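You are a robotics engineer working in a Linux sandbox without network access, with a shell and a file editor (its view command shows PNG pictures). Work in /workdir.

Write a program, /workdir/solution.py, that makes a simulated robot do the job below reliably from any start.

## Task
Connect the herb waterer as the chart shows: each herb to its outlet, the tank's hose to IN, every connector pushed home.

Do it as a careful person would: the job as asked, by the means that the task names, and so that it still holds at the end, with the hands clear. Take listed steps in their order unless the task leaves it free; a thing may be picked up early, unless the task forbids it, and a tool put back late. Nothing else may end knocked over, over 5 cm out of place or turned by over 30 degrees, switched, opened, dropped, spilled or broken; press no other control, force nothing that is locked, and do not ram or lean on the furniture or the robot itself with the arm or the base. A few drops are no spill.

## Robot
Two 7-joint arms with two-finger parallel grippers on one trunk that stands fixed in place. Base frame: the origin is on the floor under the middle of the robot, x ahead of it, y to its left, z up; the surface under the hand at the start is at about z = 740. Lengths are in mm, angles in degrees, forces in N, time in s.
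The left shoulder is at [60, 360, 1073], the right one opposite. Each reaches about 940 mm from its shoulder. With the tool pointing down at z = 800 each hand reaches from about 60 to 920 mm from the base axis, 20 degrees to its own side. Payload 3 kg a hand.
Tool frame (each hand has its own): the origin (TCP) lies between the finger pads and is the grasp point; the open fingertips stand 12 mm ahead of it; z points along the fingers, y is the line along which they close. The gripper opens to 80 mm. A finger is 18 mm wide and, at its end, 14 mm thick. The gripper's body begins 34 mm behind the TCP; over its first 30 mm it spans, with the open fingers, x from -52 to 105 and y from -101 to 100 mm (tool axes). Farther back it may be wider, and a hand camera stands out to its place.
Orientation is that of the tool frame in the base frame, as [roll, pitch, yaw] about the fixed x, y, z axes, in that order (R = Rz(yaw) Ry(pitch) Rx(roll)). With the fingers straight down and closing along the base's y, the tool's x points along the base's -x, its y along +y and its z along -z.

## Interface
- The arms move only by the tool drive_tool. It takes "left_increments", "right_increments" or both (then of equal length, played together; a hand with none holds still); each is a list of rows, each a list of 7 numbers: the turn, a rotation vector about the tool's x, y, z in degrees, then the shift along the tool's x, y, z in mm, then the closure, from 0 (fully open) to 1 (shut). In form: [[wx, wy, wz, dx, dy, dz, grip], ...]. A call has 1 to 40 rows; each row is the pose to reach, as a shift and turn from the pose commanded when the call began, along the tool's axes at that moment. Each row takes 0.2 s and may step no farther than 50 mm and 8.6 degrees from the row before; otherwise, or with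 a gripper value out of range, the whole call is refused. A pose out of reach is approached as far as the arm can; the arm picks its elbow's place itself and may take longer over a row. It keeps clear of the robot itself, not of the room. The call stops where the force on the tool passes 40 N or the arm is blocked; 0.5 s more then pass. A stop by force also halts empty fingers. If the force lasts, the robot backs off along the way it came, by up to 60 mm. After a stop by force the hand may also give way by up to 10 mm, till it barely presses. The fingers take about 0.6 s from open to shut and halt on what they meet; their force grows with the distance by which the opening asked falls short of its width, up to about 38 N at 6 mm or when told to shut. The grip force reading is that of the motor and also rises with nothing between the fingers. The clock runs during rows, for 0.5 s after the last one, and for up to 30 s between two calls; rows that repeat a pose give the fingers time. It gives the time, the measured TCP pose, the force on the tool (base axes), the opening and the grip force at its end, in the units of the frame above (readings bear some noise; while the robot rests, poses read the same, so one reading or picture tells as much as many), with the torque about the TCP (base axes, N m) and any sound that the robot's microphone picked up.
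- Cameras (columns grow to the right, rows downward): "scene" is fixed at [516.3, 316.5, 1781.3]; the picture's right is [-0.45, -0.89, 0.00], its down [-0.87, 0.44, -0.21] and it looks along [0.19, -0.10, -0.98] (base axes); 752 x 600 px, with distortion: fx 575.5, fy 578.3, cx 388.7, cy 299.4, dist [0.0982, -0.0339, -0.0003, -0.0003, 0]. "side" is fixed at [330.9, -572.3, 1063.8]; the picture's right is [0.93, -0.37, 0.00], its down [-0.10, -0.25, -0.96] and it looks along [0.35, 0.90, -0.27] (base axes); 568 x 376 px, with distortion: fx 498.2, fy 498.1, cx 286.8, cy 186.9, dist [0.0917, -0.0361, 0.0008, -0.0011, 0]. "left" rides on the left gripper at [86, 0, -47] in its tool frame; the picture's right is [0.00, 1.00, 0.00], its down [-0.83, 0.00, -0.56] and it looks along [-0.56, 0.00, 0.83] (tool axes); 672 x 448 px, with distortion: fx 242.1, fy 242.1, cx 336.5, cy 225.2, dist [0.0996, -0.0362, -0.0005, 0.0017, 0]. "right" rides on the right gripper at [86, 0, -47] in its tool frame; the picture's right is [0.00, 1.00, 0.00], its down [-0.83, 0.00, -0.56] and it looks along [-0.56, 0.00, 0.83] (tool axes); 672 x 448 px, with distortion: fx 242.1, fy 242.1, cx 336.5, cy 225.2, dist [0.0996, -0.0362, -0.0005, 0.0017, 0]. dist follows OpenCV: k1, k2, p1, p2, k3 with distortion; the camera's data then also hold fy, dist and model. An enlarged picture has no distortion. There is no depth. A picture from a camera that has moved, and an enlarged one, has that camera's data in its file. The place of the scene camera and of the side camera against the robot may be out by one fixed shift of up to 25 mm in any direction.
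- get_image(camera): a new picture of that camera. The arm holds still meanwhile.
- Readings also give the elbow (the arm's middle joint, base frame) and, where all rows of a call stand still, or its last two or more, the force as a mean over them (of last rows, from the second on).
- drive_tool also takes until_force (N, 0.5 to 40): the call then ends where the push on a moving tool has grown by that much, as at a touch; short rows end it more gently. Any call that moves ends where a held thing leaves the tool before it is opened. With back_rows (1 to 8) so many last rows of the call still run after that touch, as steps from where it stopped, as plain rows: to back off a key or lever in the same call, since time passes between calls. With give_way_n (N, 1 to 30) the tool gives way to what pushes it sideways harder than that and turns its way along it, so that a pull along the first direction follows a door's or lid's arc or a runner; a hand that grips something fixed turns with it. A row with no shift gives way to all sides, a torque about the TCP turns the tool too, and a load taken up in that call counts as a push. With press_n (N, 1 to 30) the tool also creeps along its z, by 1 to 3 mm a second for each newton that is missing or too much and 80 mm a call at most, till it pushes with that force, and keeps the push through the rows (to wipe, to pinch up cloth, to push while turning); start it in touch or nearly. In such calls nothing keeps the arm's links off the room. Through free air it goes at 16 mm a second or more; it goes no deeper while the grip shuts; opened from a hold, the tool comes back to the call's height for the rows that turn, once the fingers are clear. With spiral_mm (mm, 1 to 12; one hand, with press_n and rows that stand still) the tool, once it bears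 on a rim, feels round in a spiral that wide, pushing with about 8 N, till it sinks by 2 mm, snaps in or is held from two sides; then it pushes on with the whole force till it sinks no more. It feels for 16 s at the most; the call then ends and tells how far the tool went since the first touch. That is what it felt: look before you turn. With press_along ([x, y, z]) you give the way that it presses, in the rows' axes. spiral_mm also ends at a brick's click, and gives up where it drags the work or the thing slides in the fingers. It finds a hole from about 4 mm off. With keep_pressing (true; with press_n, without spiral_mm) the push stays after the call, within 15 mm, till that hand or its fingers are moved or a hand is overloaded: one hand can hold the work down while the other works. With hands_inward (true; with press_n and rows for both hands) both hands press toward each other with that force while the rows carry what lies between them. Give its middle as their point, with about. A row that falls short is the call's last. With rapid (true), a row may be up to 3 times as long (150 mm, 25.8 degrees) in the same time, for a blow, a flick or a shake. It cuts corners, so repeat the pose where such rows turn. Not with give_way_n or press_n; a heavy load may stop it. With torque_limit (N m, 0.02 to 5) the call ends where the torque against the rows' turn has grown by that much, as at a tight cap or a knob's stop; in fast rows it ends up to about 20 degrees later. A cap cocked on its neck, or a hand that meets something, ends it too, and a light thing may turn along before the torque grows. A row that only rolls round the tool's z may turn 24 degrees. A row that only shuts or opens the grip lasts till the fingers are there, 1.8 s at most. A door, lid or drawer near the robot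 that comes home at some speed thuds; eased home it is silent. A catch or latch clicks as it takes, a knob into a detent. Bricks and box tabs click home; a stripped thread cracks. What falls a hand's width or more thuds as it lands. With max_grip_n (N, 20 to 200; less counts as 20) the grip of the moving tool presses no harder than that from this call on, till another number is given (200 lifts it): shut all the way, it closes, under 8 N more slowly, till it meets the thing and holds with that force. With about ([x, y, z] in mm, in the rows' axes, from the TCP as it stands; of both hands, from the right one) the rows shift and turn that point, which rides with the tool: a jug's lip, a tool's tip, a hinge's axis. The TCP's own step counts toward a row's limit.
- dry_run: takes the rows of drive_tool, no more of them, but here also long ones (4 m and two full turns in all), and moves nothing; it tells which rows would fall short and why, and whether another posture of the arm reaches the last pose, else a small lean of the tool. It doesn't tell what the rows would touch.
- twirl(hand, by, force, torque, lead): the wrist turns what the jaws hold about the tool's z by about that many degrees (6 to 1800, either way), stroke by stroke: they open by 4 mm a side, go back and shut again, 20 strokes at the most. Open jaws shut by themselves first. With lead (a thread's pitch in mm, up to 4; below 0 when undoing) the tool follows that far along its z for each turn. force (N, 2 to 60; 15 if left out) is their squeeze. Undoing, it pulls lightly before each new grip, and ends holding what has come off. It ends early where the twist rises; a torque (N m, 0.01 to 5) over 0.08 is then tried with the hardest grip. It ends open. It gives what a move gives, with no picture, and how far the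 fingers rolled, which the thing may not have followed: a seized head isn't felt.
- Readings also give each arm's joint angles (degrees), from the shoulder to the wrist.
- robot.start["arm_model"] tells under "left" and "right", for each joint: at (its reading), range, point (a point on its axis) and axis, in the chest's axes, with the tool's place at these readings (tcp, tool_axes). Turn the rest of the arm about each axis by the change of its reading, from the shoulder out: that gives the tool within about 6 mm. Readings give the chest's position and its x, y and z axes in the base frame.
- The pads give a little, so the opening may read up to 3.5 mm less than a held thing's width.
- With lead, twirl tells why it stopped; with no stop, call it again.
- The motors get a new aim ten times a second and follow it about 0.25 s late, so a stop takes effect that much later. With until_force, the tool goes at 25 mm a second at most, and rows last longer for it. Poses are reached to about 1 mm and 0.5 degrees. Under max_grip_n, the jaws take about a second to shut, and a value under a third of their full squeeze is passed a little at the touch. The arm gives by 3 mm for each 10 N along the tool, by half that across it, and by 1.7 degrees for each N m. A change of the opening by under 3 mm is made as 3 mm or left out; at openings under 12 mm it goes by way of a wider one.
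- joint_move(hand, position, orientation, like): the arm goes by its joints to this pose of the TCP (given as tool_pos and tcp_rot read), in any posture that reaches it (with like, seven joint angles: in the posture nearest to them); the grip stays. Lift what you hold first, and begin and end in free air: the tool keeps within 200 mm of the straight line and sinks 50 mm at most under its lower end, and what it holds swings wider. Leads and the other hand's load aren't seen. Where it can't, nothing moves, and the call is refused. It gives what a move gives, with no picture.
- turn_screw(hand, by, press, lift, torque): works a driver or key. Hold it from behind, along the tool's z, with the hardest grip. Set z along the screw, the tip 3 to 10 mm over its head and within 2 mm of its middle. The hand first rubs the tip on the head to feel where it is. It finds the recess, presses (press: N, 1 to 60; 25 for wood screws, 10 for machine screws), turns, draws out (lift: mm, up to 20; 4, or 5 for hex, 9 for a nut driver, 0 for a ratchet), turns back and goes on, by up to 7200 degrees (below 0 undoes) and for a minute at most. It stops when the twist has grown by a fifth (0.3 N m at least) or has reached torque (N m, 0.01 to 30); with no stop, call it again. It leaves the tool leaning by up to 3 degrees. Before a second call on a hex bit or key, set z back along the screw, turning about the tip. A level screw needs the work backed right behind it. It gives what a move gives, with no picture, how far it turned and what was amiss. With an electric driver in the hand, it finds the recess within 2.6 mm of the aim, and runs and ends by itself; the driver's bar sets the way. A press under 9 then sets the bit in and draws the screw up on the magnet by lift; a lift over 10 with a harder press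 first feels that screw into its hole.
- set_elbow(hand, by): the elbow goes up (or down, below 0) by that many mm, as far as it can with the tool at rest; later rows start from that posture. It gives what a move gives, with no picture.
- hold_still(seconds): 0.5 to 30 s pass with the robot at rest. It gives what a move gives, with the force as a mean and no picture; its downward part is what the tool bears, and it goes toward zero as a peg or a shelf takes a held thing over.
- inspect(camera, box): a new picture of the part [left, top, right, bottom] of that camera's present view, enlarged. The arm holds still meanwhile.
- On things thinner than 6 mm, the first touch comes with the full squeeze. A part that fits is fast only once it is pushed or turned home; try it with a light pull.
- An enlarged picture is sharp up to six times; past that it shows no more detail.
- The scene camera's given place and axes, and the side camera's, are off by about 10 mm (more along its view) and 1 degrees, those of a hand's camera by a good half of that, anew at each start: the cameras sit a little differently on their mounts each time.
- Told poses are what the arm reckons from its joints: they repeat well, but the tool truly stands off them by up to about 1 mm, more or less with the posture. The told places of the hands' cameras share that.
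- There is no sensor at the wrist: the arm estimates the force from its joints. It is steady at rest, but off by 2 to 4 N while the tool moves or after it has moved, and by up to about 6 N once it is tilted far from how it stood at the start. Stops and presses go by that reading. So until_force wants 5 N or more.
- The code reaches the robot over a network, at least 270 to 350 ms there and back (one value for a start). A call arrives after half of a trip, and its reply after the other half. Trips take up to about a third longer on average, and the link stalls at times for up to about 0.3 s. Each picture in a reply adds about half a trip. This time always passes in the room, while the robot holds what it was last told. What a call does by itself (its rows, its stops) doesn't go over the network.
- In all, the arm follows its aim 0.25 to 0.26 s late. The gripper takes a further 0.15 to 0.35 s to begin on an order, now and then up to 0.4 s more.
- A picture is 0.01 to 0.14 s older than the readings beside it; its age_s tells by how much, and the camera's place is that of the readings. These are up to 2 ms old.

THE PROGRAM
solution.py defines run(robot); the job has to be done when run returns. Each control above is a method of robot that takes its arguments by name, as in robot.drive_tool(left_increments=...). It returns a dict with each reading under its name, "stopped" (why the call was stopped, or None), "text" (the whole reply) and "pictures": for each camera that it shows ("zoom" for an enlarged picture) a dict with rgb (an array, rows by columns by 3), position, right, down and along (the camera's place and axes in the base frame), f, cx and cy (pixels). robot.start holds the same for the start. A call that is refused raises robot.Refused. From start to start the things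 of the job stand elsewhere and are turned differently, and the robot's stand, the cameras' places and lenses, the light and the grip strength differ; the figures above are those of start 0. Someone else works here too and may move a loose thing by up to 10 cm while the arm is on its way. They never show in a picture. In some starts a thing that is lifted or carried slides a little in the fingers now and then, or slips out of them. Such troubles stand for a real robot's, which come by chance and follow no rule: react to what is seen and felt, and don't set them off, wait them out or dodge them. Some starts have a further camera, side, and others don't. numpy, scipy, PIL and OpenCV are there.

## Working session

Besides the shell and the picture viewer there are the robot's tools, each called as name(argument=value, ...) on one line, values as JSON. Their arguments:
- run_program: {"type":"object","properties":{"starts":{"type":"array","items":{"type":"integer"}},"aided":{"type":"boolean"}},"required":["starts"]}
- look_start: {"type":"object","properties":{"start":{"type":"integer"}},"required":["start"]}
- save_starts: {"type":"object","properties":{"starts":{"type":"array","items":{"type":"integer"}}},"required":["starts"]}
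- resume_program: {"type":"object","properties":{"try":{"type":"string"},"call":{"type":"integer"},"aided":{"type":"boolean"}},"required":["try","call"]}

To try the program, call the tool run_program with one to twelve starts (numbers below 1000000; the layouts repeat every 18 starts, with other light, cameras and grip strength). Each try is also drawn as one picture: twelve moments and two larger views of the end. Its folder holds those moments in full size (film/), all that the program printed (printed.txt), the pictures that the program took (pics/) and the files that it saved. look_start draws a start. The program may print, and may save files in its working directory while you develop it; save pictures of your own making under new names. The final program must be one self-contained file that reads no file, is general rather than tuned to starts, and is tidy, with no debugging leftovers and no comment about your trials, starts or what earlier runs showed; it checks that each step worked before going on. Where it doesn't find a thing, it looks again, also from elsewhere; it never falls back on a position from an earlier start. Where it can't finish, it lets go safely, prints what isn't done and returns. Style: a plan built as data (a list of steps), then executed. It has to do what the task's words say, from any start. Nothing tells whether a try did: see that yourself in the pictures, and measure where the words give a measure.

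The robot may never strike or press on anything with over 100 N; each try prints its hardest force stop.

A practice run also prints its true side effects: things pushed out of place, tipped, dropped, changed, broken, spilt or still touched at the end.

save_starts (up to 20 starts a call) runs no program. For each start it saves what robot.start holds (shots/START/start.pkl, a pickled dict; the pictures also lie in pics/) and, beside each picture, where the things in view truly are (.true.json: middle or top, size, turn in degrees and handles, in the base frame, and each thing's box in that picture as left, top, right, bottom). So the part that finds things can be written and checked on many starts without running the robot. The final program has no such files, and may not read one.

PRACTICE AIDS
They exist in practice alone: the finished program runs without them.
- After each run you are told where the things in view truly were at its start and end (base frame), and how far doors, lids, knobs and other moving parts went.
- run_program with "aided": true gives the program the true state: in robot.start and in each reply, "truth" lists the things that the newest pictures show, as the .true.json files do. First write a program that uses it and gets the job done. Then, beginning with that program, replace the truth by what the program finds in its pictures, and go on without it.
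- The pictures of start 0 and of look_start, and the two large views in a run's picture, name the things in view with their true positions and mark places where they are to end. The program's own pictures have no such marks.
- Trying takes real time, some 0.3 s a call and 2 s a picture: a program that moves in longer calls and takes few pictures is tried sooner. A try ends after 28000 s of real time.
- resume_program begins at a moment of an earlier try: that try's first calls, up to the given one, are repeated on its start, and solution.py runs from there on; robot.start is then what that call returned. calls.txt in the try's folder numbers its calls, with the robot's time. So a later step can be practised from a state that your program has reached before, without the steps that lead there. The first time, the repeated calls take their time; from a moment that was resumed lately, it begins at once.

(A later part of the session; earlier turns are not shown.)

```bash
cd /workdir && cat src/p1_base.py src/p2_row.py
```

```text
"""Connects the herb waterer as its chart shows.

The hand cameras find the sockets and are calibrated on them, and the chart is
read against the labels over the sockets. That gives the plan: one step for
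each connector. Every step surveys the table, traces the tubes, takes a
connector, pushes it home and checks that it sits.

Lengths are in mm, angles in degrees, forces in N.
"""
from dataclasses import dataclass, replace
from itertools import combinations, islice, product

import cv2
import numpy as np
from scipy import ndimage
from scipy.optimize import least_squares, linear_sum_assignment
from scipy.spatial.transform import Rotation

# The robot.
SHOULDER = {"left": np.array([60.0, 360.0, 1073.0]), "right": np.array([60.0, -360.0, 1073.0])}
SIDE = {"left": 1.0, "right": -1.0}
CAMERA_IN_TOOL = np.array([86.0, 0.0, -47.0])
FULL_OPENING = 80.0
WRIST_LENGTH, WRIST_OFFSET = 207.0, 88.0
WRIST_MIDDLE, WRIST_RANGE = -32.0, 168.0
LONGEST_STRETCH, FARTHEST_ACROSS = 710.0, 260.0
NOMINAL_TABLE = 740.0

# The equipment.
SOCKET_COUNT = 11
SOCKET_HEIGHT = 40.0
SOCKET_RADIUS = 10.0

UP = np.array([0.0, 0.0, 1.0])


class Trouble(Exception):
    """An action did not work out; the message tells what was seen or felt."""


def unit(vector):
    return vector / np.linalg.norm(vector, axis=-1, keepdims=True)


def wrap(angle):
    return (angle + 180.0) % 360.0 - 180.0


def heading(yaw, pitch=0.0):
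    """The unit vector with this bearing and this rise."""
    yaw, pitch = np.radians([yaw, pitch])
    return np.array([np.cos(yaw) * np.cos(pitch), np.sin(yaw) * np.cos(pitch), np.sin(pitch)])


def bearing(vector):
    return float(np.degrees(np.arctan2(vector[1], vector[0])))


def ring(radius, count=32):
    angles = np.linspace(0, 2 * np.pi, count, endpoint=False)
    return radius * np.column_stack([np.cos(angles), np.sin(angles)])


def disc_kernel(radius):
    size = 2 * int(round(radius)) + 1
    return cv2.getStructuringElement(cv2.MORPH_ELLIPSE, (size, size))


def sample(image, pixels):
    """The image's values at fractional (column, row) places."""
    return ndimage.map_coordinates(image, [pixels[..., 1], pixels[..., 0]], order=1, mode="nearest")


# ---------------------------------------------------------------- pictures

@dataclass
class View:
    """A picture with its camera; the rows of `axes` are its right, down and along."""
    rgb: np.ndarray
    position: np.ndarray
    axes: np.ndarray
    focal: np.ndarray
    centre: np.ndarray
    distortion: np.ndarray

    @classmethod
    def of(cls, picture):
        axes = np.array([picture["right"], picture["down"], picture["along"]], float)
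        return cls(np.asarray(picture["rgb"]), np.array(picture["position"], float),
                   Rotation.from_matrix(axes).as_matrix(),
                   np.array([picture["f"], picture.get("fy", picture["f"])], float),
                   np.array([picture["cx"], picture["cy"]], float),
                   np.array(picture.get("dist", np.zeros(5)), float))

    @property
    def size(self):
        return np.array(self.rgb.shape[1::-1])

    def remounted(self, mount):
        """The view with its camera shifted by mount[:3] and turned by mount[3:], in its own axes."""
        turn = Rotation.from_rotvec(mount[3:], degrees=True).as_matrix()
        return replace(self, position=self.position + mount[:3] @ self.axes, axes=turn.T @ self.axes)

    def project(self, points):
        """The pixels of points; those behind or far beside the camera land outside the picture."""
        local = (np.asarray(points, float) - self.position) @ self.axes.T
        x, y = np.moveaxis(local[..., :2] / np.maximum(local[..., 2:], 1.0), -1, 0)
        k1, k2, p1, p2, k3 = self.distortion
        r2 = np.minimum(x * x + y * y, 2.6)
        gain = 1 + r2 * (k1 + r2 * (k2 + r2 * k3))
        bent = np.stack([x * gain + 2 * p1 * x * y + p2 * (r2 + 2 * x * x),
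                         y * gain + 2 * p2 * x * y + p1 * (r2 + 2 * y * y)], -1)
        return np.where(local[..., 2:] > 1.0, bent * self.focal + self.centre, -1e4)

    def rays(self, pixels):
        flat = ((np.asarray(pixels, float) - self.centre) / self.focal).reshape(-1, 1, 2)
        flat = cv2.undistortPoints(flat, np.eye(3), self.distortion).reshape(-1, 2)
        rays = unit(np.column_stack([flat, np.ones(len(flat))]) @ self.axes)
        return rays.reshape(np.shape(pixels)[:-1] + (3,))

    def on_plane(self, pixels, point, normal=UP):
        rays = self.rays(pixels)
        return self.position + rays * ((point - self.position) @ normal / (rays @ normal))[..., None]

    def shows(self, points, margin=0.0):
        pixels = self.project(points)
        return np.all((pixels >= margin) & (pixels <= self.size - 1 - margin), axis=-1)

    def scale_at(self, point):
        """Pixels per mm at a point."""
        return self.focal[0] / ((point - self.position) @ self.axes[2])

    def resample(self, grid):
        """The picture's colours at a grid of points."""
        pixels = self.project(grid).astype(np.float32)
        return cv2.remap(self.rgb, pixels[..., 0], pixels[..., 1], cv2.INTER_LINEAR)


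def plane_grid(origin, right, down, width, height, step):
    """The points of an image that lies in a plane, with `origin` at its top left."""
    across, along = np.arange(0, width, step), np.arange(0, height, step)
    return origin + across[None, :, None] * right + along[:, None, None] * down


def mosaic(views, grid):
    """The colours at a grid of points, each from the last view that shows it, and where any does."""
    image = np.zeros(grid.shape, np.uint8)
    seen = np.zeros(grid.shape[:2], bool)
    for view in views:
        shown = view.shows(grid, 1.0)
        image[shown] = view.resample(grid)[shown]
        seen |= shown
    return image, seen


# -------------------------------------------------------------------- arms

@dataclass
class Pose:
    """A place of the tool. With all angles 0 the fingers point down and the camera looks along x;
    tilt swings the fingers the way that the camera looks, and roll leans the hand sideways."""
    position: np.ndarray
    yaw: float = 0.0
    tilt: float = 0.0
    roll: float = 0.0

    @property
    def angles(self):
        return np.array([self.yaw, self.tilt, self.roll])

    @property
    def axes(self):
        turn = Rotation.from_euler("ZXY", [self.yaw, self.roll, -self.tilt], degrees=True)
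        return turn.as_matrix() @ np.diag([-1.0, 1.0, -1.0])

    def shifted(self, by):
        return replace(self, position=self.position + by)

    def at_height(self, z):
        return self.shifted((z - self.position[2]) * UP)

    def toward(self, other, part):
        return Pose(self.position + part * (other.position - self.position),
                    *(self.angles + part * (other.angles - self.angles)))

    def to_base(self, points):
        return self.position + np.asarray(points) @ self.axes.T

    def to_tool(self, points):
        return (np.asarray(points) - self.position) @ self.axes


class Link:
    """The robot and its latest readings."""

    def __init__(self, robot):
        self.robot = robot
        self.readings = dict(robot.start)

    def call(self, control, **arguments):
        try:
            reply = getattr(self.robot, control)(**arguments)
        except self.robot.Refused as refusal:
            raise Trouble(f"the robot refused {control}: {refusal}") from refusal
        self.readings.update(reply)
        return reply


class Arm:
    """One arm with its gripper and its camera."""

    def __init__(self, link, name):
        self.link, self.name = link, name
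        self.side = SIDE[name]
        self.asked_opening = self.opening
        self.mount = np.zeros(6)
        self.last_yaw = 0.0
        self.first_pose, self.first_view = self.pose, View.of(link.readings["pictures"][name])

    @property
    def pose(self):
        axes = Rotation.from_euler("xyz", self.reading("tcp_rot"), degrees=True).as_matrix()
        yaw, roll, lean = Rotation.from_matrix(axes @ np.diag([-1.0, 1.0, -1.0])).as_euler("ZXY", degrees=True)
        return Pose(self.reading("tool_pos"), self.last_yaw + wrap(yaw - self.last_yaw), -lean, roll)

    @property
    def opening(self):
        return float(self.reading("opening"))

    @property
    def force(self):
        return self.reading("force")

    def reading(self, what):
        return np.array(self.link.readings[f"{self.name}_{what}"], float)

    def play(self, poses, **options):
        """Drives through poses, one a row, and tells why it stopped early, if it did."""
        for first in range(0, len(poses), 40):
            start, rows = self.pose, []
            for pose in poses[first:first + 40]:
                turn = Rotation.from_matrix(start.axes.T @ pose.axes).as_rotvec(degrees=True)
                row = [*turn, *start.to_tool(pose.position), np.clip(1 - self.asked_opening / FULL_OPENING, 0, 1)]
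                rows.append([float(value) for value in row])
            reply = self.link.call("drive_tool", **{f"{self.name}_increments": rows}, **options)
            self.last_yaw = min(poses[first:first + 40],
                                key=lambda pose: abs(wrap(pose.yaw - self.pose.yaw))).yaw
            if reply["stopped"]:
                return reply["stopped"]
        return None

    def glide(self, *waypoints, speed=200.0, **options):
        """Goes through waypoints, easing in and out, and tells why it stopped early, if it did."""
        path = [self.pose, *waypoints]
        rows_for = [max(np.linalg.norm(b.position - a.position) / (0.2 * speed),
                        np.linalg.norm(b.angles - a.angles) / 7.0, 1e-3) for a, b in zip(path, path[1:])]
        marks = np.concatenate([[0.0], np.cumsum(rows_for)])
        pace = np.ones(int(np.ceil(marks[-1])) + 1)
        pace[[0, -1]] = 0.5
        poses = []
        for mark in np.cumsum(pace) / pace.sum() * marks[-1]:
            leg = min(np.searchsorted(marks, mark) - 1, len(rows_for) - 1)
            poses.append(path[leg].toward(path[leg + 1], (mark - marks[leg]) / rows_for[leg]))
        return self.play(poses + poses[-1:], **options)

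    def move(self, *waypoints, speed=200.0, **options):
        """Glides through free air and makes sure of having arrived."""
        stopped = self.glide(*waypoints, speed=speed, **options)
        if stopped:
            raise Trouble(f"the {self.name} hand was stopped: {stopped}")
        if not self.is_at(waypoints[-1], 3.0):
            self.glide(waypoints[-1], speed=speed / 2, **options)
        if not self.is_at(waypoints[-1], 5.0):
            raise Trouble(f"the {self.name} hand does not reach {np.round(waypoints[-1].position)}")

    def swing(self, pose):
        """Goes by the joints to a pose in free air, into the plain posture with the elbow up."""
        aim, turn = self.aim_and_turn(pose)
        try:
            self.link.call("joint_move", hand=self.name, position=pose.position.tolist(),
                           orientation=Rotation.from_matrix(pose.axes).as_euler("xyz", degrees=True).tolist(),
                           like=[-self.side * aim, 10.0, 0.0, 120.0, 0.0, 45.0, turn])
            self.last_yaw = aim + self.side * turn
        except Trouble as trouble:
            note("swing", trouble)
        pose = replace(pose, yaw=aim + self.side * turn)
        if not self.is_at(pose, 5.0):
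            self.move(pose)

    def settle(self, pose, **options):
        """Moves to a pose and takes out what error is left."""
        self.move(pose, speed=80.0, **options)
        if not self.is_at(pose, 0.4):
            self.play([pose] * 3)

    def is_at(self, pose, tolerance):
        now = self.pose
        return (np.linalg.norm(now.position - pose.position) < tolerance
                and np.linalg.norm(now.angles - pose.angles) < max(tolerance, 1.0))

    def set_opening(self, opening):
        self.asked_opening = opening
        self.play([self.pose] * 3)

    def shift(self, steps, **options):
        """Shifts the tool from where it was last told to be, which under load is not where it is."""
        axes, closure = self.pose.axes, np.clip(1 - self.asked_opening / FULL_OPENING, 0, 1)
        rows = [[0.0, 0.0, 0.0, *map(float, step @ axes), float(closure)] for step in steps]
        return self.link.call("drive_tool", **{f"{self.name}_increments": rows}, **options)["stopped"]

    def aim_and_turn(self, pose):
        """The arm's bearing and the wrist's turn for a pose."""
        aim = bearing(pose.to_base([0.0, 0.0, -WRIST_LENGTH]) - SHOULDER[self.name])
        return aim, float(wrap(self.side * (pose.yaw - aim) - WRIST_MIDDLE) + WRIST_MIDDLE)

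    def posture_for(self, pose):
        """The pose with its yaw in the wrist's range, or None if this arm does not reach it."""
        wrist = pose.to_base([0.0, 0.0, -WRIST_LENGTH]) - SHOULDER[self.name]
        lengthwise = wrist @ pose.axes[:, 2]
        stretch = np.hypot(np.sqrt(wrist @ wrist - lengthwise ** 2) - WRIST_OFFSET, lengthwise)
        aim, turn = self.aim_and_turn(pose)
        if (abs(turn - WRIST_MIDDLE) > WRIST_RANGE or stretch > LONGEST_STRETCH
                or self.side * pose.position[1] < -FARTHEST_ACROSS):
            return None
        return replace(pose, yaw=aim + self.side * turn)

    def strain(self, pose):
        """How awkward a pose is for this arm: its distance, and more near the end of the wrist's turn."""
        return np.linalg.norm(pose.position - SHOULDER[self.name]) + 10 * max(self.aim_and_turn(pose)[1] - 100, 0)

    def corrected(self, picture):
        """A picture of this hand's camera, placed by the tool's reading and the calibrated mount."""
        view = View.of(picture)
        return replace(view, position=self.pose.to_base(CAMERA_IN_TOOL)).remounted(self.mount)

    def look(self):
        return self.corrected(self.link.call("get_image", camera=self.name)["pictures"][self.name])

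    def look_at(self, point, zoom):
        """An enlarged picture round a point."""
        turn = self.pose.axes @ self.first_pose.axes.T
        full = replace(self.first_view, position=self.pose.to_base(CAMERA_IN_TOOL), axes=self.first_view.axes @ turn.T)
        half = full.size / zoom / 2
        middle = np.clip(full.remounted(self.mount).project(point), half, full.size - half)
        box = [int(round(value)) for value in (*(middle - half), *(middle + half))]
        return self.corrected(self.link.call("inspect", camera=self.name, box=box)["pictures"]["zoom"])


# ----------------------------------------------------------------- sockets

@dataclass
class Row:
    """The sockets, from left to right, and the line of the front. A batten behind the pots and the
    waterer keeps them from standing behind that line, but they may stand out from it."""
    sockets: np.ndarray

    def __post_init__(self):
        behind = min(((self.sockets - a) @ unit(np.cross(a - b, UP)) for a, b in combinations(self.sockets, 2)),
                     key=lambda behind: np.abs(behind).sum() + 10 * np.maximum(behind - 1.5, 0).sum())
        in_line = self.sockets[np.abs(behind) < 2.5]
        along = np.linalg.svd((in_line - in_line.mean(axis=0))[:, :2], full_matrices=False)[2][0]
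        self.left = np.append(along, 0.0) * np.sign(along[1])
        self.inward = np.cross(self.left, UP)
        self.middle = in_line.mean(axis=0) + (self.sockets.mean(axis=0) - in_line.mean(axis=0)) @ self.left * self.left
        self.yaw = bearing(self.inward)
        self.table = float(np.median(self.sockets[:, 2])) - SOCKET_HEIGHT

    def point(self, out, along, height):
        """The point so far out from the front, left of the row's middle and over the table."""
        foot = np.append(self.middle[:2], self.table)
        return foot - out * self.inward + along * self.left + height * UP

    def measure(self, points):
        """The inverse of `point`."""
        return (np.asarray(points) - self.point(0, 0, 0)) @ np.array([-self.inward, self.left, UP]).T

    def front_at(self, along):
        """How far out the front really stands here: the boxes need not be quite in line."""
        outs, alongs, _ = self.measure(self.sockets[::-1]).T
        return np.interp(along, alongs, outs)


def spot_sockets(view, table):
    """Rough places of the dark discs that stand upright at the sockets' height."""
    value = cv2.GaussianBlur(view.rgb.max(axis=2), (0, 0), 0.7)
    surround = cv2.morphologyEx(value, cv2.MORPH_CLOSE, disc_kernel(view.focal[0] / 25))
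    contours, _ = cv2.findContours((value < 0.55 * surround).astype(np.uint8), cv2.RETR_LIST, cv2.CHAIN_APPROX_NONE)
    level = (table + SOCKET_HEIGHT) * UP
    found = []
    for contour in contours:
        pixels = contour[:, 0].astype(float)
        if len(pixels) < 16 or view.rays(pixels)[:, 2].max() > -0.2:
            continue
        middle, (short, long), _ = cv2.fitEllipse(contour)
        if not abs(cv2.contourArea(contour) / max(np.pi * short * long / 4, 1.0) - 1) < 0.08:
            continue
        place = view.on_plane(np.array(middle), level)
        rim = view.on_plane(pixels, place, heading(0.0))
        radii = np.linalg.norm(rim - place, axis=1)
        if 7.5 < radii.mean() < 11.5 and radii.std() < 1.8:
            found.append(place)
    return found


def socket_chain(points):
    """Of these points those along the best-filled line across the robot's front, merged, left to right."""
    merged = []
    for point in points:
        if all(np.linalg.norm(point - other) > 20 for other in merged):
            merged.append(point)
    merged, most, chain = np.array(merged).reshape(-1, 3), 0, np.zeros((0, 3))
    for a, b in product(merged, merged):
        if b[1] - a[1] > max(100.0, 1.5 * abs(b[0] - a[0])):
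            aside = np.abs((merged - a) @ np.cross(unit(b - a), UP))
            if np.sum(aside < 6) > most:
                most, chain = np.sum(aside < 6), merged[aside < 110]
    chain = chain[np.argsort(-chain[:, 1])]
    return max(np.split(chain, np.flatnonzero(np.diff(chain[:, 1]) < -220) + 1), key=len)


def match_box(sockets, free, discs):
    """The places of a box's sockets that bring its free ones onto the discs seen, by the least move."""
    def cost(places):
        misses = np.linalg.norm(places[free, None] - discs, axis=2).min(axis=1, initial=10.0)
        return misses.sum() + 0.15 * np.linalg.norm(places - sockets, axis=1).mean()

    turns = [Rotation.from_euler("z", turn, degrees=True) for turn in np.arange(-20, 20.1, 0.5)]
    return min([sockets, *(turn.apply(sockets - sockets[index]) + disc
                           for index, disc, turn in product(free, discs, turns))], key=cost)


def measure_socket(view, row, guess, search=14.0, least_rim=0.85):
    """The middle of the socket near `guess`, on the plane of the front, or None if it is not in plain sight."""
    if not view.shows(guess, 8.0) or unit(guess - view.position) @ row.inward < 0.4:
        return None
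    reach, step = SOCKET_RADIUS + 4.0, 0.5
    half = reach + search
    grid = plane_grid(guess + half * (row.left + UP), -row.left, -UP, 2 * half + step, 2 * half + step, step)
    patch = view.resample(grid).max(axis=2).astype(np.float32)
    offsets = np.arange(-reach, reach + step / 2, step)
    template = (np.hypot(*np.meshgrid(offsets, offsets)) > SOCKET_RADIUS).astype(np.float32)
    _, match, _, (column, line) = cv2.minMaxLoc(cv2.matchTemplate(patch, template, cv2.TM_CCOEFF_NORMED))
    if match < 0.55:
        return None
    middle = grid[line + len(offsets) // 2, column + len(offsets) // 2]
    value = view.rgb.max(axis=2).astype(np.float32)
    spokes = ring(1.0, 48)
    radii = np.arange(6.5, 13.45, 0.1)
    for _ in range(2):
        points = middle + radii[None, :, None] * (spokes @ [row.left, UP])[:, None]
        profiles = sample(value, view.project(points))
        inner, outer = profiles[:, :12].mean(axis=1), profiles[:, -12:].mean(axis=1)
        rise = np.maximum(outer - inner, 1.0)
        edges = radii[-1] + 0.05 - 0.1 * np.clip((profiles - inner[:, None]) / rise[:, None], 0, 1).sum(axis=1)
        good = (rise > 0.6 * np.percentile(rise, 70)) & view.shows(points[:, -1])
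        terms = np.column_stack([np.ones(len(spokes)), spokes])
        for limit in (1.0, 0.6):
            if good.mean() < least_rim:
                return None
            circle = np.linalg.lstsq(terms[good], edges[good], rcond=None)[0]
            good &= np.abs(terms @ circle - edges) < limit
        middle = middle + circle[1:] @ [row.left, UP]
    return middle if good.mean() >= least_rim and abs(circle[0] - SOCKET_RADIUS) < 1.5 else None


def adjust_bundle(row, views):
    """Fits the sockets' places and the cameras' mounts to the views, a list for each hand."""
    hands = list(views)
    mounts, sockets = np.zeros((len(hands), 6)), row.sockets
    for _ in range(3):
        row, sightings = Row(sockets), []
        for hand, mount in enumerate(mounts):
            for view in views[hands[hand]]:
                mounted = view.remounted(mount)
                found = [(index, measure_socket(mounted, row, socket)) for index, socket in enumerate(sockets)]
                found = [(index, place) for index, place in found if place is not None]
                if found:
                    indices, places = zip(*found)
                    sightings.append((hand, view, list(indices), unit(np.array(places) - mounted.position) @ mounted.axes.T))

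        def errors(values, start=sockets, sightings=sightings):
            trial_mounts, trial = values[:mounts.size].reshape(-1, 6), values[mounts.size:].reshape(-1, 3)
            misses = [0.01 * (trial - start).ravel(), (trial_mounts * [0.02, 0.02, 0.02, 0.2, 0.2, 0.2]).ravel()]
            for hand, view, indices, rays in sightings:
                mounted = view.remounted(trial_mounts[hand])
                misses.append(np.cross((trial[indices] - mounted.position) @ mounted.axes.T, rays).ravel())
            return np.concatenate(misses)

        fit = least_squares(errors, np.concatenate([mounts.ravel(), sockets.ravel()]), loss="soft_l1", f_scale=0.5)
        mounts, sockets = fit.x[:mounts.size].reshape(-1, 6), fit.x[mounts.size:].reshape(-1, 3)
    counts = np.bincount([index for sighting in sightings for index in sighting[2]], minlength=len(sockets))
    fewest_views = min(sum(sighting[0] == hand for sighting in sightings) for hand in range(len(hands)))
    if counts.min() < 2 or fewest_views < 5 or np.sqrt(np.mean(fit.fun ** 2)) > 1.0:
        raise Trouble("the views of the sockets do not agree")
    return Row(sockets), dict(zip(hands, mounts))


def follow_box(row, box, free, views):
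    """The places of a box's sockets, after it may have slid a little, from views of the free ones."""
    sockets = row.sockets[box]
    rays = []
    for view, index in product(views, free):
        place = measure_socket(view, row, row.sockets[index], least_rim=0.65)
        if place is not None:
            rays.append((box.index(index), view.position, unit(place - view.position)))
    if not rays:
        raise Trouble("the socket is not in sight")
    middle = sockets.mean(axis=0)

    def moved(change):
        return Rotation.from_euler("z", change[3], degrees=True).apply(sockets - middle) + middle + change[:3]

    def misses(change):
        return np.concatenate([np.cross(moved(change)[index] - eye, ray) for index, eye, ray in rays]
                              + [change * [0.05, 0.02, 0.05, 0.1]])

    return moved(least_squares(misses, np.zeros(4), loss="soft_l1", f_scale=0.5).x)
```

```bash
cd /workdir && cat src/p3_chart.py src/p4_conn.py
```

```text
# ------------------------------------------------------------------- chart

def tint(rgb, colour):
    """How green or blue each pixel is: above 0 on a thing of that colour."""
    red, green, blue = np.moveaxis(rgb.astype(np.float32), -1, 0)
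    if colour == "green":
        return (green - np.maximum(red, blue)) / (green + 40) - 0.06
    return (blue - np.maximum(red, 0.9 * green)) / (blue + 40) - 0.2


def words_in(strip, focus):
    """The words in a strip that holds one line of print, left to right, each as its middle column and
    its shape. The slice `focus` tells columns where print is sure to be."""
    grey = cv2.GaussianBlur(strip[..., 1].astype(np.float32), (0, 0), 0.8)
    ink = np.abs(grey - np.median(grey[:, focus]))
    level = 0.5 * np.percentile(ink[len(ink) // 4:-len(ink) // 4, focus], 97)
    _, parts, boxes, _ = cv2.connectedComponentsWithStats((ink > level).astype(np.uint8))
    letters = [part for part, (_, top, _, height, _) in enumerate(boxes)
               if top > 0 and top + height < len(ink) and height > 0.2 * len(ink)]
    if not letters:
        raise Trouble("a line of print is not legible")
    inked = np.isin(parts, letters)
    columns = np.flatnonzero(inked.any(axis=0))
    words = []
    for word in np.split(columns, np.flatnonzero(np.diff(columns) > 0.36 * np.median(boxes[letters, 3])) + 1):
        lines = np.flatnonzero(inked[:, word].any(axis=1))
        shape = np.minimum(ink, 2 * level)[lines[0]:lines[-1] + 1, word[0]:word[-1] + 1]
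        shape = cv2.GaussianBlur(cv2.resize(shape, (72, 24), interpolation=cv2.INTER_AREA), (0, 0), 1.3).ravel()
        words.append((word.mean(), unit(shape - shape.mean())))
    return words


def word_near(strip, column):
    words = words_in(strip, slice(max(column - 40, 0), column + 40))
    return min(words, key=lambda word: abs(word[0] - column))[1]


def read_label(views, socket, left):
    """The shape of the word over a socket whose box's front runs this way."""
    grid = plane_grid(socket + 50 * left + 38 * UP, -left, -UP, 100, 29, 0.4)
    view = max(views, key=lambda view: view.shows(grid[::8, ::8]).mean())
    return word_near(view.resample(grid), grid.shape[1] // 2)


def chart_symbols(rgb):
    """The ends of the chart's tube symbols, two green blocks joined by a black line, top to bottom."""
    _, _, boxes, middles = cv2.connectedComponentsWithStats((tint(rgb, "green") > 0.1).astype(np.uint8))
    blocks = [(middle, width) for (_, _, width, height, area), middle in zip(boxes[1:], middles[1:])
              if area > max(20, 0.7 * width * height)]
    value = rgb.max(axis=2)
    pairs = []
    for left, width in blocks:
        for right, _ in blocks:
            if 3 * width < right[0] - left[0] < 7 * width and abs(right[1] - left[1]) < 0.3 * width:
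                across = np.linspace(left, right, 9)[2:-2, None] + np.outer(np.linspace(-0.4, 0.4, 15), [0, width])
                profile = sample(value, across)
                if np.all(profile.min(axis=1) < 0.7 * profile.max(axis=1)):
                    pairs.append([left, right])
    return np.array(sorted(pairs, key=lambda pair: pair[0][1]))


def chart_words(view):
    """The shapes of the words that the chart joins: (herb, outlet) for each tube, and the hose's inlet."""
    rgb = cv2.rotate(view.rgb, cv2.ROTATE_180)
    symbols = chart_symbols(rgb)
    if 2 * len(symbols) + 1 != SOCKET_COUNT:
        raise Trouble("the chart is not in plain sight")
    pitch, left, right = 72, 340, 512
    ideal = np.array([[(column, pitch * (line + 1.5)) for column in (left, right)] for line in range(len(symbols))])
    warp, _ = cv2.findHomography(symbols.reshape(-1, 2), ideal.reshape(-1, 2))
    sheet = cv2.warpPerspective(rgb, warp, (right + 320, pitch * (len(symbols) + 3)), borderMode=cv2.BORDER_REPLICATE)
    blue = (tint(sheet[:, right - 12:right + 12], "blue") > 0).mean(axis=1) > 0.7
    if not blue.any():
        raise Trouble("the chart's line for the hose is not in plain sight")

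    def strip(middle):
        return sheet[max(int(middle) - pitch // 2, 0):int(middle) + pitch // 2]

    tubes = [(word_near(strip(middle)[:, :left - 30], left - 190),
              words_in(strip(middle)[:, right + 30:], slice(20, 180))[-1][1]) for middle in ideal[:, 0, 1]]
    return tubes, word_near(strip(np.median(np.flatnonzero(blue)))[:, right + 30:], 50)


def read_chart(chart_view, label_views, row):
    """The sockets that the chart joins: (pot, outlet) for each tube, and the hose's inlet."""
    tubes, inlet = chart_words(chart_view)
    words = np.array([word for pair in tubes for word in pair] + [inlet])
    runs = unit(-np.diff(row.sockets, axis=0) * [1, 1, 0])
    likeness = np.array([np.max([words @ read_label(label_views, socket, left) for left in runs[max(k - 1, 0):k + 1]], axis=0)
                         for k, socket in enumerate(row.sockets)]).T
    _, sockets = linear_sum_assignment(likeness, maximize=True)
    if np.any(sockets != likeness.argmax(axis=1)) or likeness.max(axis=1).min() < 0.55:
        raise Trouble("the chart's words do not match the labels")
    return [tuple(pair) for pair in sockets[:-1].reshape(-1, 2).tolist()], int(sockets[-1])


# -------------------------------------------------------------- connectors

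# A connector's outline as (place along its axis, half its width): an eight-sided body and a boot.
BODY = [(-13.8, 6.3), (-12.5, 7.5), (12.3, 7.5), (14.0, 6.7)]
BOOT = [(-22.0, 3.7), (-13.8, 4.5)]
FRONT, TAIL, PIN_LENGTH, HALF_WIDTH = 14.0, -22.0, 8.0, 7.5
TUBE_RADIUS = 3.0


@dataclass(eq=False)
class Connector:
    """The pose of a connector: the middle of its body and the way its pin points."""
    colour: str
    position: np.ndarray
    yaw: float
    pitch: float = 0.0
    roll: float = 0.0

    @property
    def axis(self):
        return heading(self.yaw, self.pitch)

    def point(self, along):
        return self.position + along * self.axis

    def hulls(self):
        """The corners of the body and those of the boot."""
        turn = Rotation.from_euler("ZYX", [self.yaw, -self.pitch, self.roll + 22.5], degrees=True).as_matrix()
        octagon = ring(1 / np.cos(np.pi / 8), 8)
        return [self.position + np.vstack([np.column_stack([np.full(8, along), half * octagon])
                                           for along, half in part]) @ turn.T for part in (BODY, BOOT)]


def outlines(connector, view):
    """The convex outlines of body and boot in a picture, as corners and outward normals."""
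    result = []
    for hull in connector.hulls():
        pixels = view.project(hull)
        corners = pixels[cv2.convexHull(pixels.astype(np.float32), returnPoints=False)[:, 0]]
        sides = np.roll(corners, -1, axis=0) - corners
        result.append((corners, sides[:, ::-1] * [1, -1] / np.maximum(np.linalg.norm(sides, axis=1), 1e-9)[:, None]))
    return result


def outside_by(shapes, pixels):
    """How far pixels lie outside the outlines; below 0 inside."""
    return np.min([(pixels @ normals.T - (corners * normals).sum(axis=1)).max(axis=1)
                   for corners, normals in shapes], axis=0)


def find_edges(connector, view, tints, reach):
    """Where the colour really ends near the connector's outline, which of these places border on
    something dark that may hide it, and how many places were tried."""
    scale, shapes = view.scale_at(connector.position), outlines(connector, view)
    points, normals = [], []
    for corners, outward in shapes:
        for start, end, normal in zip(corners, np.roll(corners, -1, axis=0), outward):
            count = int(np.linalg.norm(end - start) / scale + 0.5)
            points += [start + (end - start) * (k + 0.5) / count for k in range(count)]
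            normals += [normal] * count
    points, normals = np.array(points), np.array(normals)
    free = outside_by(shapes, points) > -0.1 * scale
    points, normals = points[free], normals[free]
    offsets = np.linspace(-reach, reach, 41) * scale
    profiles = sample(tints, points[:, None] + offsets[None, :, None] * normals[:, None])
    ends = (profiles[:, :-1] > 0) & (profiles[:, 1:] <= 0)
    nearest = np.where(ends, np.abs(offsets[:-1]), np.inf).argmin(axis=1)
    each = np.arange(len(points))
    before, after = profiles[each, nearest], profiles[each, nearest + 1]
    shift = offsets[nearest] + (offsets[1] - offsets[0]) * before / np.maximum(before - after, 1e-6)
    edges = points + shift[:, None] * normals
    kept = ends.any(axis=1) & np.all((edges > 2) & (edges < view.size - 3), axis=1)
    if connector.colour == "blue":
        hose = view.project([connector.point(TAIL - back) for back in range(0, 12)])
        kept &= np.linalg.norm(edges[:, None] - hose, axis=2).min(axis=1) > (TUBE_RADIUS + 2.5) * scale
    value = view.rgb.max(axis=2)
    beyond = sample(value, edges + normals * max(scale, 2.5))
    within = np.median(sample(value, edges - normals * 1.5 * scale))
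    return edges[kept], (beyond < 0.45 * within)[kept], len(points)


def fit_connector(guess, views, slack, reach=4.0):
    """The connector's pose that fits its outline in the views, and the part of the outline that
    agrees. `slack` tells how far it may be from the guess: along and across its axis, in height,
    and in yaw, pitch and roll."""
    ahead = heading(guess.yaw)
    frame = np.array([ahead, np.cross(UP, ahead), UP])

    def moved(change):
        return Connector(guess.colour, guess.position + change[:3] @ frame,
                         *(np.array([guess.yaw, guess.pitch, guess.roll]) + change[3:]))

    views = [view for view in views if view.shows(guess.position)]
    if not views:
        return guess, 0.0
    tints = [tint(cv2.GaussianBlur(view.rgb, (0, 0), 0.7), guess.colour) for view in views]
    change, agreeing = np.zeros(6), 0.0
    for width in (reach, reach, 2.0, 1.5):
        found = [find_edges(moved(change), view, image, width) for view, image in zip(views, tints)]

        def misses(trial, found=found):
            parts = []
            for view, (edges, hidden, _) in zip(views, found):
                miss = outside_by(outlines(moved(trial), view), edges) / view.scale_at(guess.position)
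                parts.append(np.where(hidden & (miss < 0), 0.15 * miss, miss))
            return np.concatenate(parts)

        change = least_squares(lambda trial: np.concatenate([misses(trial), 0.5 * trial / slack]), change,
                               loss="soft_l1", f_scale=0.3, x_scale=[1, 1, 1, 4, 4, 8], max_nfev=12).x
        agreeing = np.sum(np.abs(misses(change)) < 0.8) / sum(tried for *_, tried in found)
    return moved(change), float(agreeing)


def gap_at_socket(view, home):
    """How far a connector stands off its socket, seen from above, and where that socket is; None if it
    is not in the socket. The gap shows as a wider band of the socket's dark disc over its front edge."""
    socket, beside = home.point(FRONT), heading(home.yaw + 90)
    heights, asides = np.arange(40.0, -40.0, -0.1), np.arange(-20.0, 20.0, 0.25)
    patch = view.resample(socket + heights[:, None, None] * UP + asides[:, None] * beside)
    _, parts = cv2.connectedComponents((tint(cv2.blur(patch, (5, 11)), home.colour) > 0.03).astype(np.uint8))
    sizes = np.bincount(parts[250:650, 50:110].ravel(), minlength=2)[1:]
    if sizes.max() < 2000:
        return None
    body = parts == sizes.argmax() + 1
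    top = np.flatnonzero(body.sum(axis=1) > 16)[0]
    middle = int(np.clip(np.nonzero(body[top:top + 70])[1].mean(), 8, len(asides) - 9))
    strip = patch[:, middle - 8:middle + 9].mean(axis=1)
    slopes = ndimage.gaussian_filter1d(strip, 4, axis=0, order=1)
    first = max(top - 15, 20)
    front = first + (slopes[:, 1 if home.colour == "green" else 2] - slopes[:, 0])[first:first + 35].argmax()
    first = max(front - 150, 0)
    darkest = first + strip[first:front - 8].max(axis=1).argmin()
    rim = first + slopes[first:darkest + 1].sum(axis=1).argmin()
    if strip[darkest].max() > 0.55 * strip[max(rim - 12, 0)].max():
        return None
    sight = socket + heights[rim] * UP + asides[middle] * beside - view.position
    place = view.position + sight * (socket[2] + SOCKET_RADIUS - view.position[2]) / sight[2] - SOCKET_RADIUS * UP
    sight = place - view.position
    band = (heights[rim] - heights[front]) * (sight @ home.axis) / ((socket - view.position) @ home.axis)
    return (band - SOCKET_RADIUS + BODY[-1][1] + 0.1) * (sight @ home.axis) / -sight[2], place
```

```bash
cd /workdir && cat src/p5_survey.py src/p5_trace.py src/p7_plan.py
```

```text
# ------------------------------------------------------------------ survey

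class Survey:
    """The table in front of the sockets as a map, 1 mm a pixel, made of views from one place."""

    def __init__(self, views, row, plugged):
        self.views, self.row, self.eye = views, row, views[0].position
        self.grid = plane_grid(row.point(-20, 580, TUBE_RADIUS), -row.left, -row.inward, 1160, 380, 1.0)
        self.rgb, self.seen = mosaic(views, self.grid)
        self.dark, self.middles = tube_maps(self.rgb)
        out, along, _ = np.moveaxis(row.measure(self.grid), -1, 0)
        self.edge = self.find_edge()
        self.on_table = self.seen & (out > row.front_at(along) + 2) & (out < self.edge + 15)
        self.beyond = self.seen & (out > self.edge + 2)
        self.connectors = self.spot("green", plugged)
        if all(connector.colour != "blue" for connector in plugged):
            self.connectors += self.spot("blue", plugged)[:1]
        self.blue = tint(self.rgb, "blue") > 0.1
        self.cords = (self.dark > 0.8) | self.blue
        for connector in self.connectors:
            self.cords &= (self.dark > 0.8) | (cv2.dilate(self.silhouette(connector), disc_kernel(2)) == 0)

    def find_edge(self):
        """How far out the table ends: the strongest change of colour that runs all along the row."""
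        first = 200
        profile = np.median(self.rgb[first:-20, 200:-200].astype(np.float32), axis=1)
        line = first + np.abs(ndimage.gaussian_filter1d(profile, 1.5, axis=0, order=1)).sum(axis=1).argmax()
        return self.row.measure(self.grid[line, 0])[0]

    def cords_at(self, points):
        """How many of these points lie under a tube or the hose."""
        columns, lines = np.round(self.pixels(points)).astype(int).T
        return int(self.cords[np.clip(lines, 0, len(self.cords) - 1), np.clip(columns, 0, self.cords.shape[1] - 1)].sum())

    def pixels(self, points):
        """Where points appear in the map."""
        rays = np.asarray(points) - self.eye
        points = self.eye + rays * (self.grid[0, 0, 2] - self.eye[2]) / rays[..., 2:]
        return (points - self.grid[0, 0]) @ np.array([-self.row.left, -self.row.inward]).T

    def points(self, pixels, height=TUBE_RADIUS):
        """The points so high over the table that appear at these pixels."""
        rays = self.grid[0, 0] + np.asarray(pixels) @ [-self.row.left, -self.row.inward] - self.eye
        return self.eye + rays * (self.row.table + height - self.eye[2]) / rays[..., 2:]

    def silhouette(self, connector, corner=(0, 0), shape=None):
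        """The connector's shape in the map, or in the part of it with this corner and shape."""
        image = np.zeros(shape or self.seen.shape, np.uint8)
        for hull in connector.hulls():
            corners = np.round(16 * (self.pixels(hull) - corner)).astype(np.int32)
            cv2.fillConvexPoly(image, cv2.convexHull(corners), 1, shift=4)
        return image

    def spot(self, colour, plugged):
        """The loose connectors of a colour, the plainest first."""
        coloured = (tint(cv2.GaussianBlur(self.rgb, (0, 0), 0.7), colour) > 0) & self.on_table
        evidence = np.where(coloured, 1.0, np.where(self.dark > 0.5, 0.0, -1.0)).astype(np.float32)
        for connector in plugged:
            evidence[cv2.dilate(self.silhouette(connector), disc_kernel(4)) > 0] = 0.0
        evidence, found = np.pad(evidence, 60, constant_values=-1.0), []
        crowding = cv2.blur((evidence > 0).astype(np.float32), (13, 13))
        while crowding.max() > 0.45 and len(found) < SOCKET_COUNT + 3:
            line, column = np.unravel_index(crowding.argmax(), crowding.shape)
            match, guess = self.best_template(colour, evidence[line - 60:line + 61, column - 60:column + 61],
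                                              np.array([column, line]) - 60)
            crowding[line - 6:line + 7, column - 6:column + 7] = 0.0
            if match < 0.42:
                continue
            connector, agreeing = fit_connector(guess, self.sharpest(guess.position), [3, 3, 0.2, 8, 2, 3])
            connector = connector if agreeing > 0.35 else guess
            explained = np.pad(cv2.dilate(self.silhouette(connector), disc_kernel(1)), 60) > 0
            evidence[explained], crowding[explained] = -0.3, 0.0
            found.append((match, connector))
        return [connector for _, connector in sorted(found, key=lambda entry: -entry[0])]

    def best_template(self, colour, evidence, pixel):
        """The lying connector that best explains the evidence round a pixel of the map, and how well."""
        best = (-1.0, None)
        for yaw in range(0, 360, 10):
            trial = Connector(colour, self.points(pixel, HALF_WIDTH), yaw)
            body = self.silhouette(trial, pixel - 42, (85, 85))
            template = ((1.25 * body - 0.25 * cv2.dilate(body, disc_kernel(2))) / body.sum()).astype(np.float32)
            _, match, _, place = cv2.minMaxLoc(cv2.matchTemplate(evidence, template, cv2.TM_CCORR))
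            trial.position = self.points(pixel + np.array(place) - 18, HALF_WIDTH)
            if colour == "green":
                behind, ahead = (sample(self.dark, self.pixels([trial.point(way * along) for along in range(25, 36)]))
                                 for way in (-1, 1))
                match += 0.12 * (behind.mean() - ahead.mean())
            if match > best[0]:
                best = (match, trial)
        return best

    def sharpest(self, point):
        """The best view of a point, in a list; an empty one if there is none."""
        views = [view for view in self.views if view.shows(point, 30 * view.scale_at(point))]
        return sorted(views, key=lambda view: view.focal[0])[-1:]


def tube_maps(rgb):
    """How much each pixel looks like black tube, and like the sheen along its middle, from 0 to 1."""
    smooth = cv2.GaussianBlur(rgb, (0, 0), 0.7)
    value = smooth.max(axis=2)
    surround = cv2.blur(cv2.morphologyEx(value, cv2.MORPH_CLOSE, disc_kernel(16)), (9, 9)).astype(np.float32)
    dark = np.clip((0.5 - value / (surround + 1)) / 0.22, 0.0, 1.0).astype(np.float32)
    inside = np.minimum(cv2.GaussianBlur(dark, (0, 0), 1.3) / 0.85, 1.0)
    ridge = cv2.morphologyEx(smooth[..., 2], cv2.MORPH_TOPHAT, disc_kernel(2)) / (0.03 * surround + 1)
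    return dark, inside * (0.9 + 0.1 * np.minimum(ridge, 1.0))


# ------------------------------------------------------------------- tubes

TUBE_LENGTH = 554.0
STRIDE = 5.0
TURNS = np.radians([0, -3, 3, -7, 7, -12, 12, -19, 19, -28, 28])
NO_PATH = 90.0


def spread_along(survey, likeness, start):
    """A beam search along the tube behind a connector. It pays for leaving the black and for bending,
    and yields its places, bearings (in radians), costs and history at each stride."""
    raised = start.position[2] - survey.row.table - TUBE_RADIUS
    places = start.point(TAIL)[None, :2] + np.outer([0, -1.5, 1.5], heading(start.yaw + 90)[:2])
    ways, costs, history = np.full(3, np.radians(start.yaw + 180)), np.zeros(3), []
    falling_for, height = 20.0 + 2.8 * raised, raised
    for count in range(1, int((TUBE_LENGTH + 45) / STRIDE)):
        lower = raised * (0.5 + 0.5 * np.cos(np.pi * min(count * STRIDE / falling_for, 1.0)))
        stride, height = np.sqrt(STRIDE ** 2 - (height - lower) ** 2), lower
        parents = np.repeat(np.arange(len(ways)), len(TURNS))
        turns = np.tile(TURNS, len(ways))
        ways = ways[parents] + turns
        steps = stride * np.column_stack([np.cos(ways), np.sin(ways)])
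        points = np.column_stack([places[parents] + steps, np.full(len(ways), survey.row.table + TUBE_RADIUS + height)])
        halfway = points - np.column_stack([steps / 2, np.zeros(len(ways))])
        black = sample(likeness, survey.pixels(np.stack([halfway, points]))).mean(axis=0)
        costs = costs[parents] + 2.5 * (1 - black) + 5.0 * turns ** 2
        order = np.argsort(costs)
        cells = np.round(np.column_stack([points[order, :2] / 1.5, ways[order] / 0.1])).astype(np.int64)
        kept = order[np.sort(np.unique(cells @ [1 << 32, 1 << 16, 1], return_index=True)[1])[:700]]
        kept = kept[costs[kept] < costs[kept[0]] + 25]
        places, ways, costs = points[kept, :2], ways[kept], costs[kept]
        history.append((points[kept], parents[kept]))
        yield places, ways, costs, history


def follow_tube(survey, start, goals, likeness):
    """For each goal the cost and the points of the likeliest tube of the known length from the start's
    boot to the goal's."""
    leeway = 4.0 + 0.2 * (start.position[2] - survey.row.table - TUBE_RADIUS)
    best = [(NO_PATH, None)] * len(goals)
    for places, ways, costs, history in spread_along(survey, likeness, start):
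        length = len(history) * STRIDE
        for index, goal in enumerate(goals if length >= TUBE_LENGTH - 50 else ()):
            gaps = goal.point(TAIL)[:2] - places
            ahead, beside = gaps @ goal.axis[:2], gaps @ heading(goal.yaw + 90)[:2]
            totals = (costs + (beside / 3) ** 2 + (np.maximum(np.abs(ahead) - 4, 0) / 2) ** 2
                      + (wrap(np.degrees(ways) - goal.yaw) / 20) ** 2 + ((length + ahead - TUBE_LENGTH) / leeway) ** 2)
            if totals.min() < best[index][0]:
                best[index] = (totals.min(), path_to(totals.argmin(), history))
    return best


def first_stretch(survey, connector):
    """The points of the tube or hose behind a connector, as far as can be told without its other end."""
    likeness = survey.middles if connector.colour == "green" else cv2.blur(survey.blue.astype(np.float32), (5, 5))
    return path_to(0, next(islice(spread_along(survey, likeness, connector), 44, None))[-1])


def hanging_tube(survey, other_end):
    """The points, from the table's edge on, of a tube whose one connector is seen to hang over it, or None."""
    green = (tint(cv2.GaussianBlur(survey.rgb, (0, 0), 0.7), "green") > 0.05) & survey.beyond
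    crowding = cv2.GaussianBlur(green.astype(np.float32), (0, 0), 3.0)
    if crowding.max() < 0.4:
        return None
    hanging = survey.points(np.array(np.unravel_index(crowding.argmax(), crowding.shape)[::-1]))
    least, path = NO_PATH, None
    for _, ways, costs, history in spread_along(survey, survey.middles, other_end):
        points = history[-1][0]
        gaps = hanging - points
        totals = (costs - 0.3 * len(history) + np.linalg.norm(gaps, axis=1) / 20
                  + (wrap(np.degrees(np.arctan2(gaps[:, 1], gaps[:, 0]) - ways)) / 20) ** 2)
        totals[survey.row.measure(points)[:, 0] < survey.edge - 10] = np.inf
        if totals.min() < least:
            least, path = totals.min(), path_to(totals.argmin(), history)[::-1]
    return path


def path_to(state, history):
    path = []
    for points, parents in reversed(history):
        path.append(points[state])
        state = parents[state]
    return np.array(path[::-1])


@dataclass
class Tube:
    """Two connectors that seem joined, how sure that is, and the tube's points from the first on."""
    ends: tuple
    sureness: float
    path: np.ndarray

    def other_end(self, end):
        return self.ends[self.ends[0] is end]

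    def path_from(self, end):
        return self.path if end is self.ends[0] else self.path[::-1]


def pairings(indices):
    """All ways to pair an even number of indices."""
    if not indices:
        return [[]]
    first, rest = indices[0], indices[1:]
    return [[(first, other)] + more for other in rest for more in pairings([k for k in rest if k != other])]


def recognise(earlier, present):
    """For each earlier connector the index of the present one that it is, and how sure that is."""
    def unlikeness(a, b):
        moved = np.linalg.norm(a.position - b.position) / 4 + abs(wrap(a.yaw - b.yaw)) / 12
        return 4.0 * np.log1p(moved ** 2)

    costs = np.array([[unlikeness(a, b) for b in present] + [40.0] * len(earlier) for a in earlier])
    rows, columns = linear_sum_assignment(costs)
    known = {}
    for index, match in zip(rows, columns):
        if match < len(present):
            barred = costs.copy()
            barred[index, match] = 1e3
            known[earlier[index]] = match, barred[linear_sum_assignment(barred)].sum() - costs[rows, columns].sum()
    return known


def find_tubes(survey, ends, earlier_tubes):
    """Pairs the ends by the tubes that are seen now, and by which of them were joined before."""
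    likeness = survey.middles.copy()
    for connector in survey.connectors:
        likeness = np.maximum(likeness, np.float32(0.6) * cv2.dilate(survey.silhouette(connector), disc_kernel(2)))
    count = len(ends) + len(ends) % 2
    costs, paths = np.full((count, count), NO_PATH), {}
    for a, start in enumerate(ends[:-1]):
        for b, (cost, path) in enumerate(follow_tube(survey, start, ends[a + 1:], likeness), a + 1):
            costs[a, b], paths[a, b] = cost, np.zeros((0, 3)) if path is None else path
    known = recognise([end for tube in earlier_tubes for end in tube.ends], ends) if earlier_tubes else {}
    for tube in earlier_tubes:
        if all(end in known for end in tube.ends):
            (a, sure_of_a), (b, sure_of_b) = sorted(known[end] for end in tube.ends)
            costs[a, b] -= min(tube.sureness, sure_of_a, sure_of_b, 30.0)
    ways = np.array(pairings(list(range(count))))
    totals = costs[ways[..., 0], ways[..., 1]].sum(axis=1)
    tubes = []
    for a, b in ways[totals.argmin()]:
        if b < len(ends):
            without = totals[~np.all(ways == (a, b), axis=2).any(axis=1)]
            tubes.append(Tube((ends[a], ends[b]), without.min(initial=totals.min() + NO_PATH) - totals.min(), paths[a, b]))
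    return tubes


# -------------------------------------------------------------------- plan

# For each step in each round: so many moves at most, and so many that fail.
ROUNDS, MOVES, FAILURES = 2, 14, 4


@dataclass
class Step:
    """One connection: the sockets that the ends of one tube, or the hose's one end, go into."""
    name: str
    colour: str
    sockets: tuple

    def is_plugged(self, worker):
        return all(socket in worker.plugged for socket in self.sockets)


def make_plan(row, pairs, inlet):
    """The hose comes first; then the tubes, the short spans before those that will lie over them."""
    pots = sorted(pot for pot, _ in pairs)
    outlets = sorted(outlet for _, outlet in pairs)
    plan = [Step("the tank's hose to IN", "blue", (inlet,))]
    for pot, outlet in sorted(pairs, key=lambda pair: np.linalg.norm(row.sockets[pair[0]] - row.sockets[pair[1]])):
        plan.append(Step(f"pot {pots.index(pot) + 1} to outlet {outlets.index(outlet) + 1} (from the left)",
                         "green", tuple(sorted((pot, outlet)))))
    return plan


def choose_first_end(worker, survey, step):
    """The end of a loose tube to begin a step with, and its socket. The outermost tube is best, as it
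    need not be drawn across the others, and the end whose move leaves the other one lying."""
    def left_to_right(tube):
        return zip(sorted(tube.ends, key=lambda end: -end.position @ worker.row.left), step.sockets)

    def merit(tube):
        out = worker.row.measure(np.vstack([tube.path, *(end.position for end in tube.ends)]))[:, 0].mean()
        ready = sum(worker.direct_grip(end, socket, survey) is not None for end, socket in left_to_right(tube))
        return out + 30 * ready + 10 * min(tube.sureness, 15)

    def upset(choice):
        end, socket = choice
        span = np.linalg.norm(worker.row.sockets[socket] - tube.other_end(end).position)
        at_edge = worker.row.measure(end.position)[0] > survey.edge - 30
        return abs(span - 520) + 100 * (worker.direct_grip(end, socket, survey) is None) - 100 * at_edge

    loose = [tube for tube in worker.tubes if all(end in survey.connectors for end in tube.ends)]
    if not loose:
        raise Trouble("no loose tube is in sight")
    tube = max(loose, key=merit)
    return min(left_to_right(tube), key=upset)


def next_move(worker, survey, step):
    """The connector and the socket that a step goes on with."""
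    done = [worker.plugged[socket] for socket in step.sockets if socket in worker.plugged]
    if step.colour == "blue":
        choices = [each for each in survey.connectors if each.colour == "blue"]
    elif done:
        choices = [tube.other_end(done[0]) for tube in worker.tubes if done[0] in tube.ends]
    else:
        return choose_first_end(worker, survey, step)
    if not choices or choices[0] not in survey.connectors:
        raise Trouble("the connector is not in sight")
    return choices[0], next(socket for socket in step.sockets if socket not in worker.plugged)


def advance(worker, step, plan):
    """Does the next thing that a step needs: plugs a connector in, or makes that possible and safe."""
    views = worker.overlook()
    if worker.push_box_back():
        return
    survey = worker.survey(views, [socket for each in plan if not each.is_plugged(worker)
                                   for socket in each.sockets if socket in worker.plugged])
    if worker.haul_in(survey):
        return
    connector, socket = next_move(worker, survey, step)
    note("MOVE", step.name[:17], socket, worker.row.measure(connector.position), round(connector.yaw), [round(t.sureness) for t in worker.tubes], len(survey.connectors), survey.edge)
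    if step.colour == "green" and worker.clear_edge(survey, connector):
        return
    grip, tube = worker.direct_grip(connector, socket, survey), worker.tube_of(connector)
    if grip is None:
        worker.make_ready(connector, socket, survey)
        return
    home = worker.plug(grip, socket)
    if tube:
        tube.ends = tuple(home if end is connector else end for end in tube.ends)
    worker.seat(socket)


def attempt(worker, name, action, *arguments):
    """Runs an action and tells whether it worked; if not, the hand lets go."""
    try:
        action(*arguments)
    except Trouble as trouble:
        print(f"{name}: {trouble}")
        worker.let_go(worker.active)
        return False
    return True


def execute(worker, plan):
    """Makes the connections and then checks every one; gives the steps that are not done."""
    left_over = plan
    for _ in range(ROUNDS):
        for step in left_over:
            outcomes = []
            while not step.is_plugged(worker) and len(outcomes) < MOVES and outcomes.count(False) < FAILURES:
                outcomes.append(attempt(worker, step.name, advance, worker, step, plan))
            if step.is_plugged(worker):
                ends = {worker.plugged[socket] for socket in step.sockets}
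                worker.tubes = [tube for tube in worker.tubes if not ends & set(tube.ends)]
        names = {socket: step.name for step in plan for socket in step.sockets}
        home = {socket for socket in sorted(worker.plugged) if attempt(worker, names[socket], worker.seat, socket)}
        left_over = [step for step in plan if not home >= set(step.sockets)]
        if not left_over:
            break
    return left_over


def run(robot):
    worker = Worker(robot)
    try:
        worker.find_sockets()
        pairs, inlet = worker.read_chart()
        left_over = execute(worker, make_plan(worker.row, pairs, inlet))
        print("Not done: " + "; ".join(step.name for step in left_over) if left_over else "All connectors are home.")
    except Trouble as trouble:
        print(f"Not done: {trouble}")
    for arm in worker.arms:
        worker.park(arm)
```

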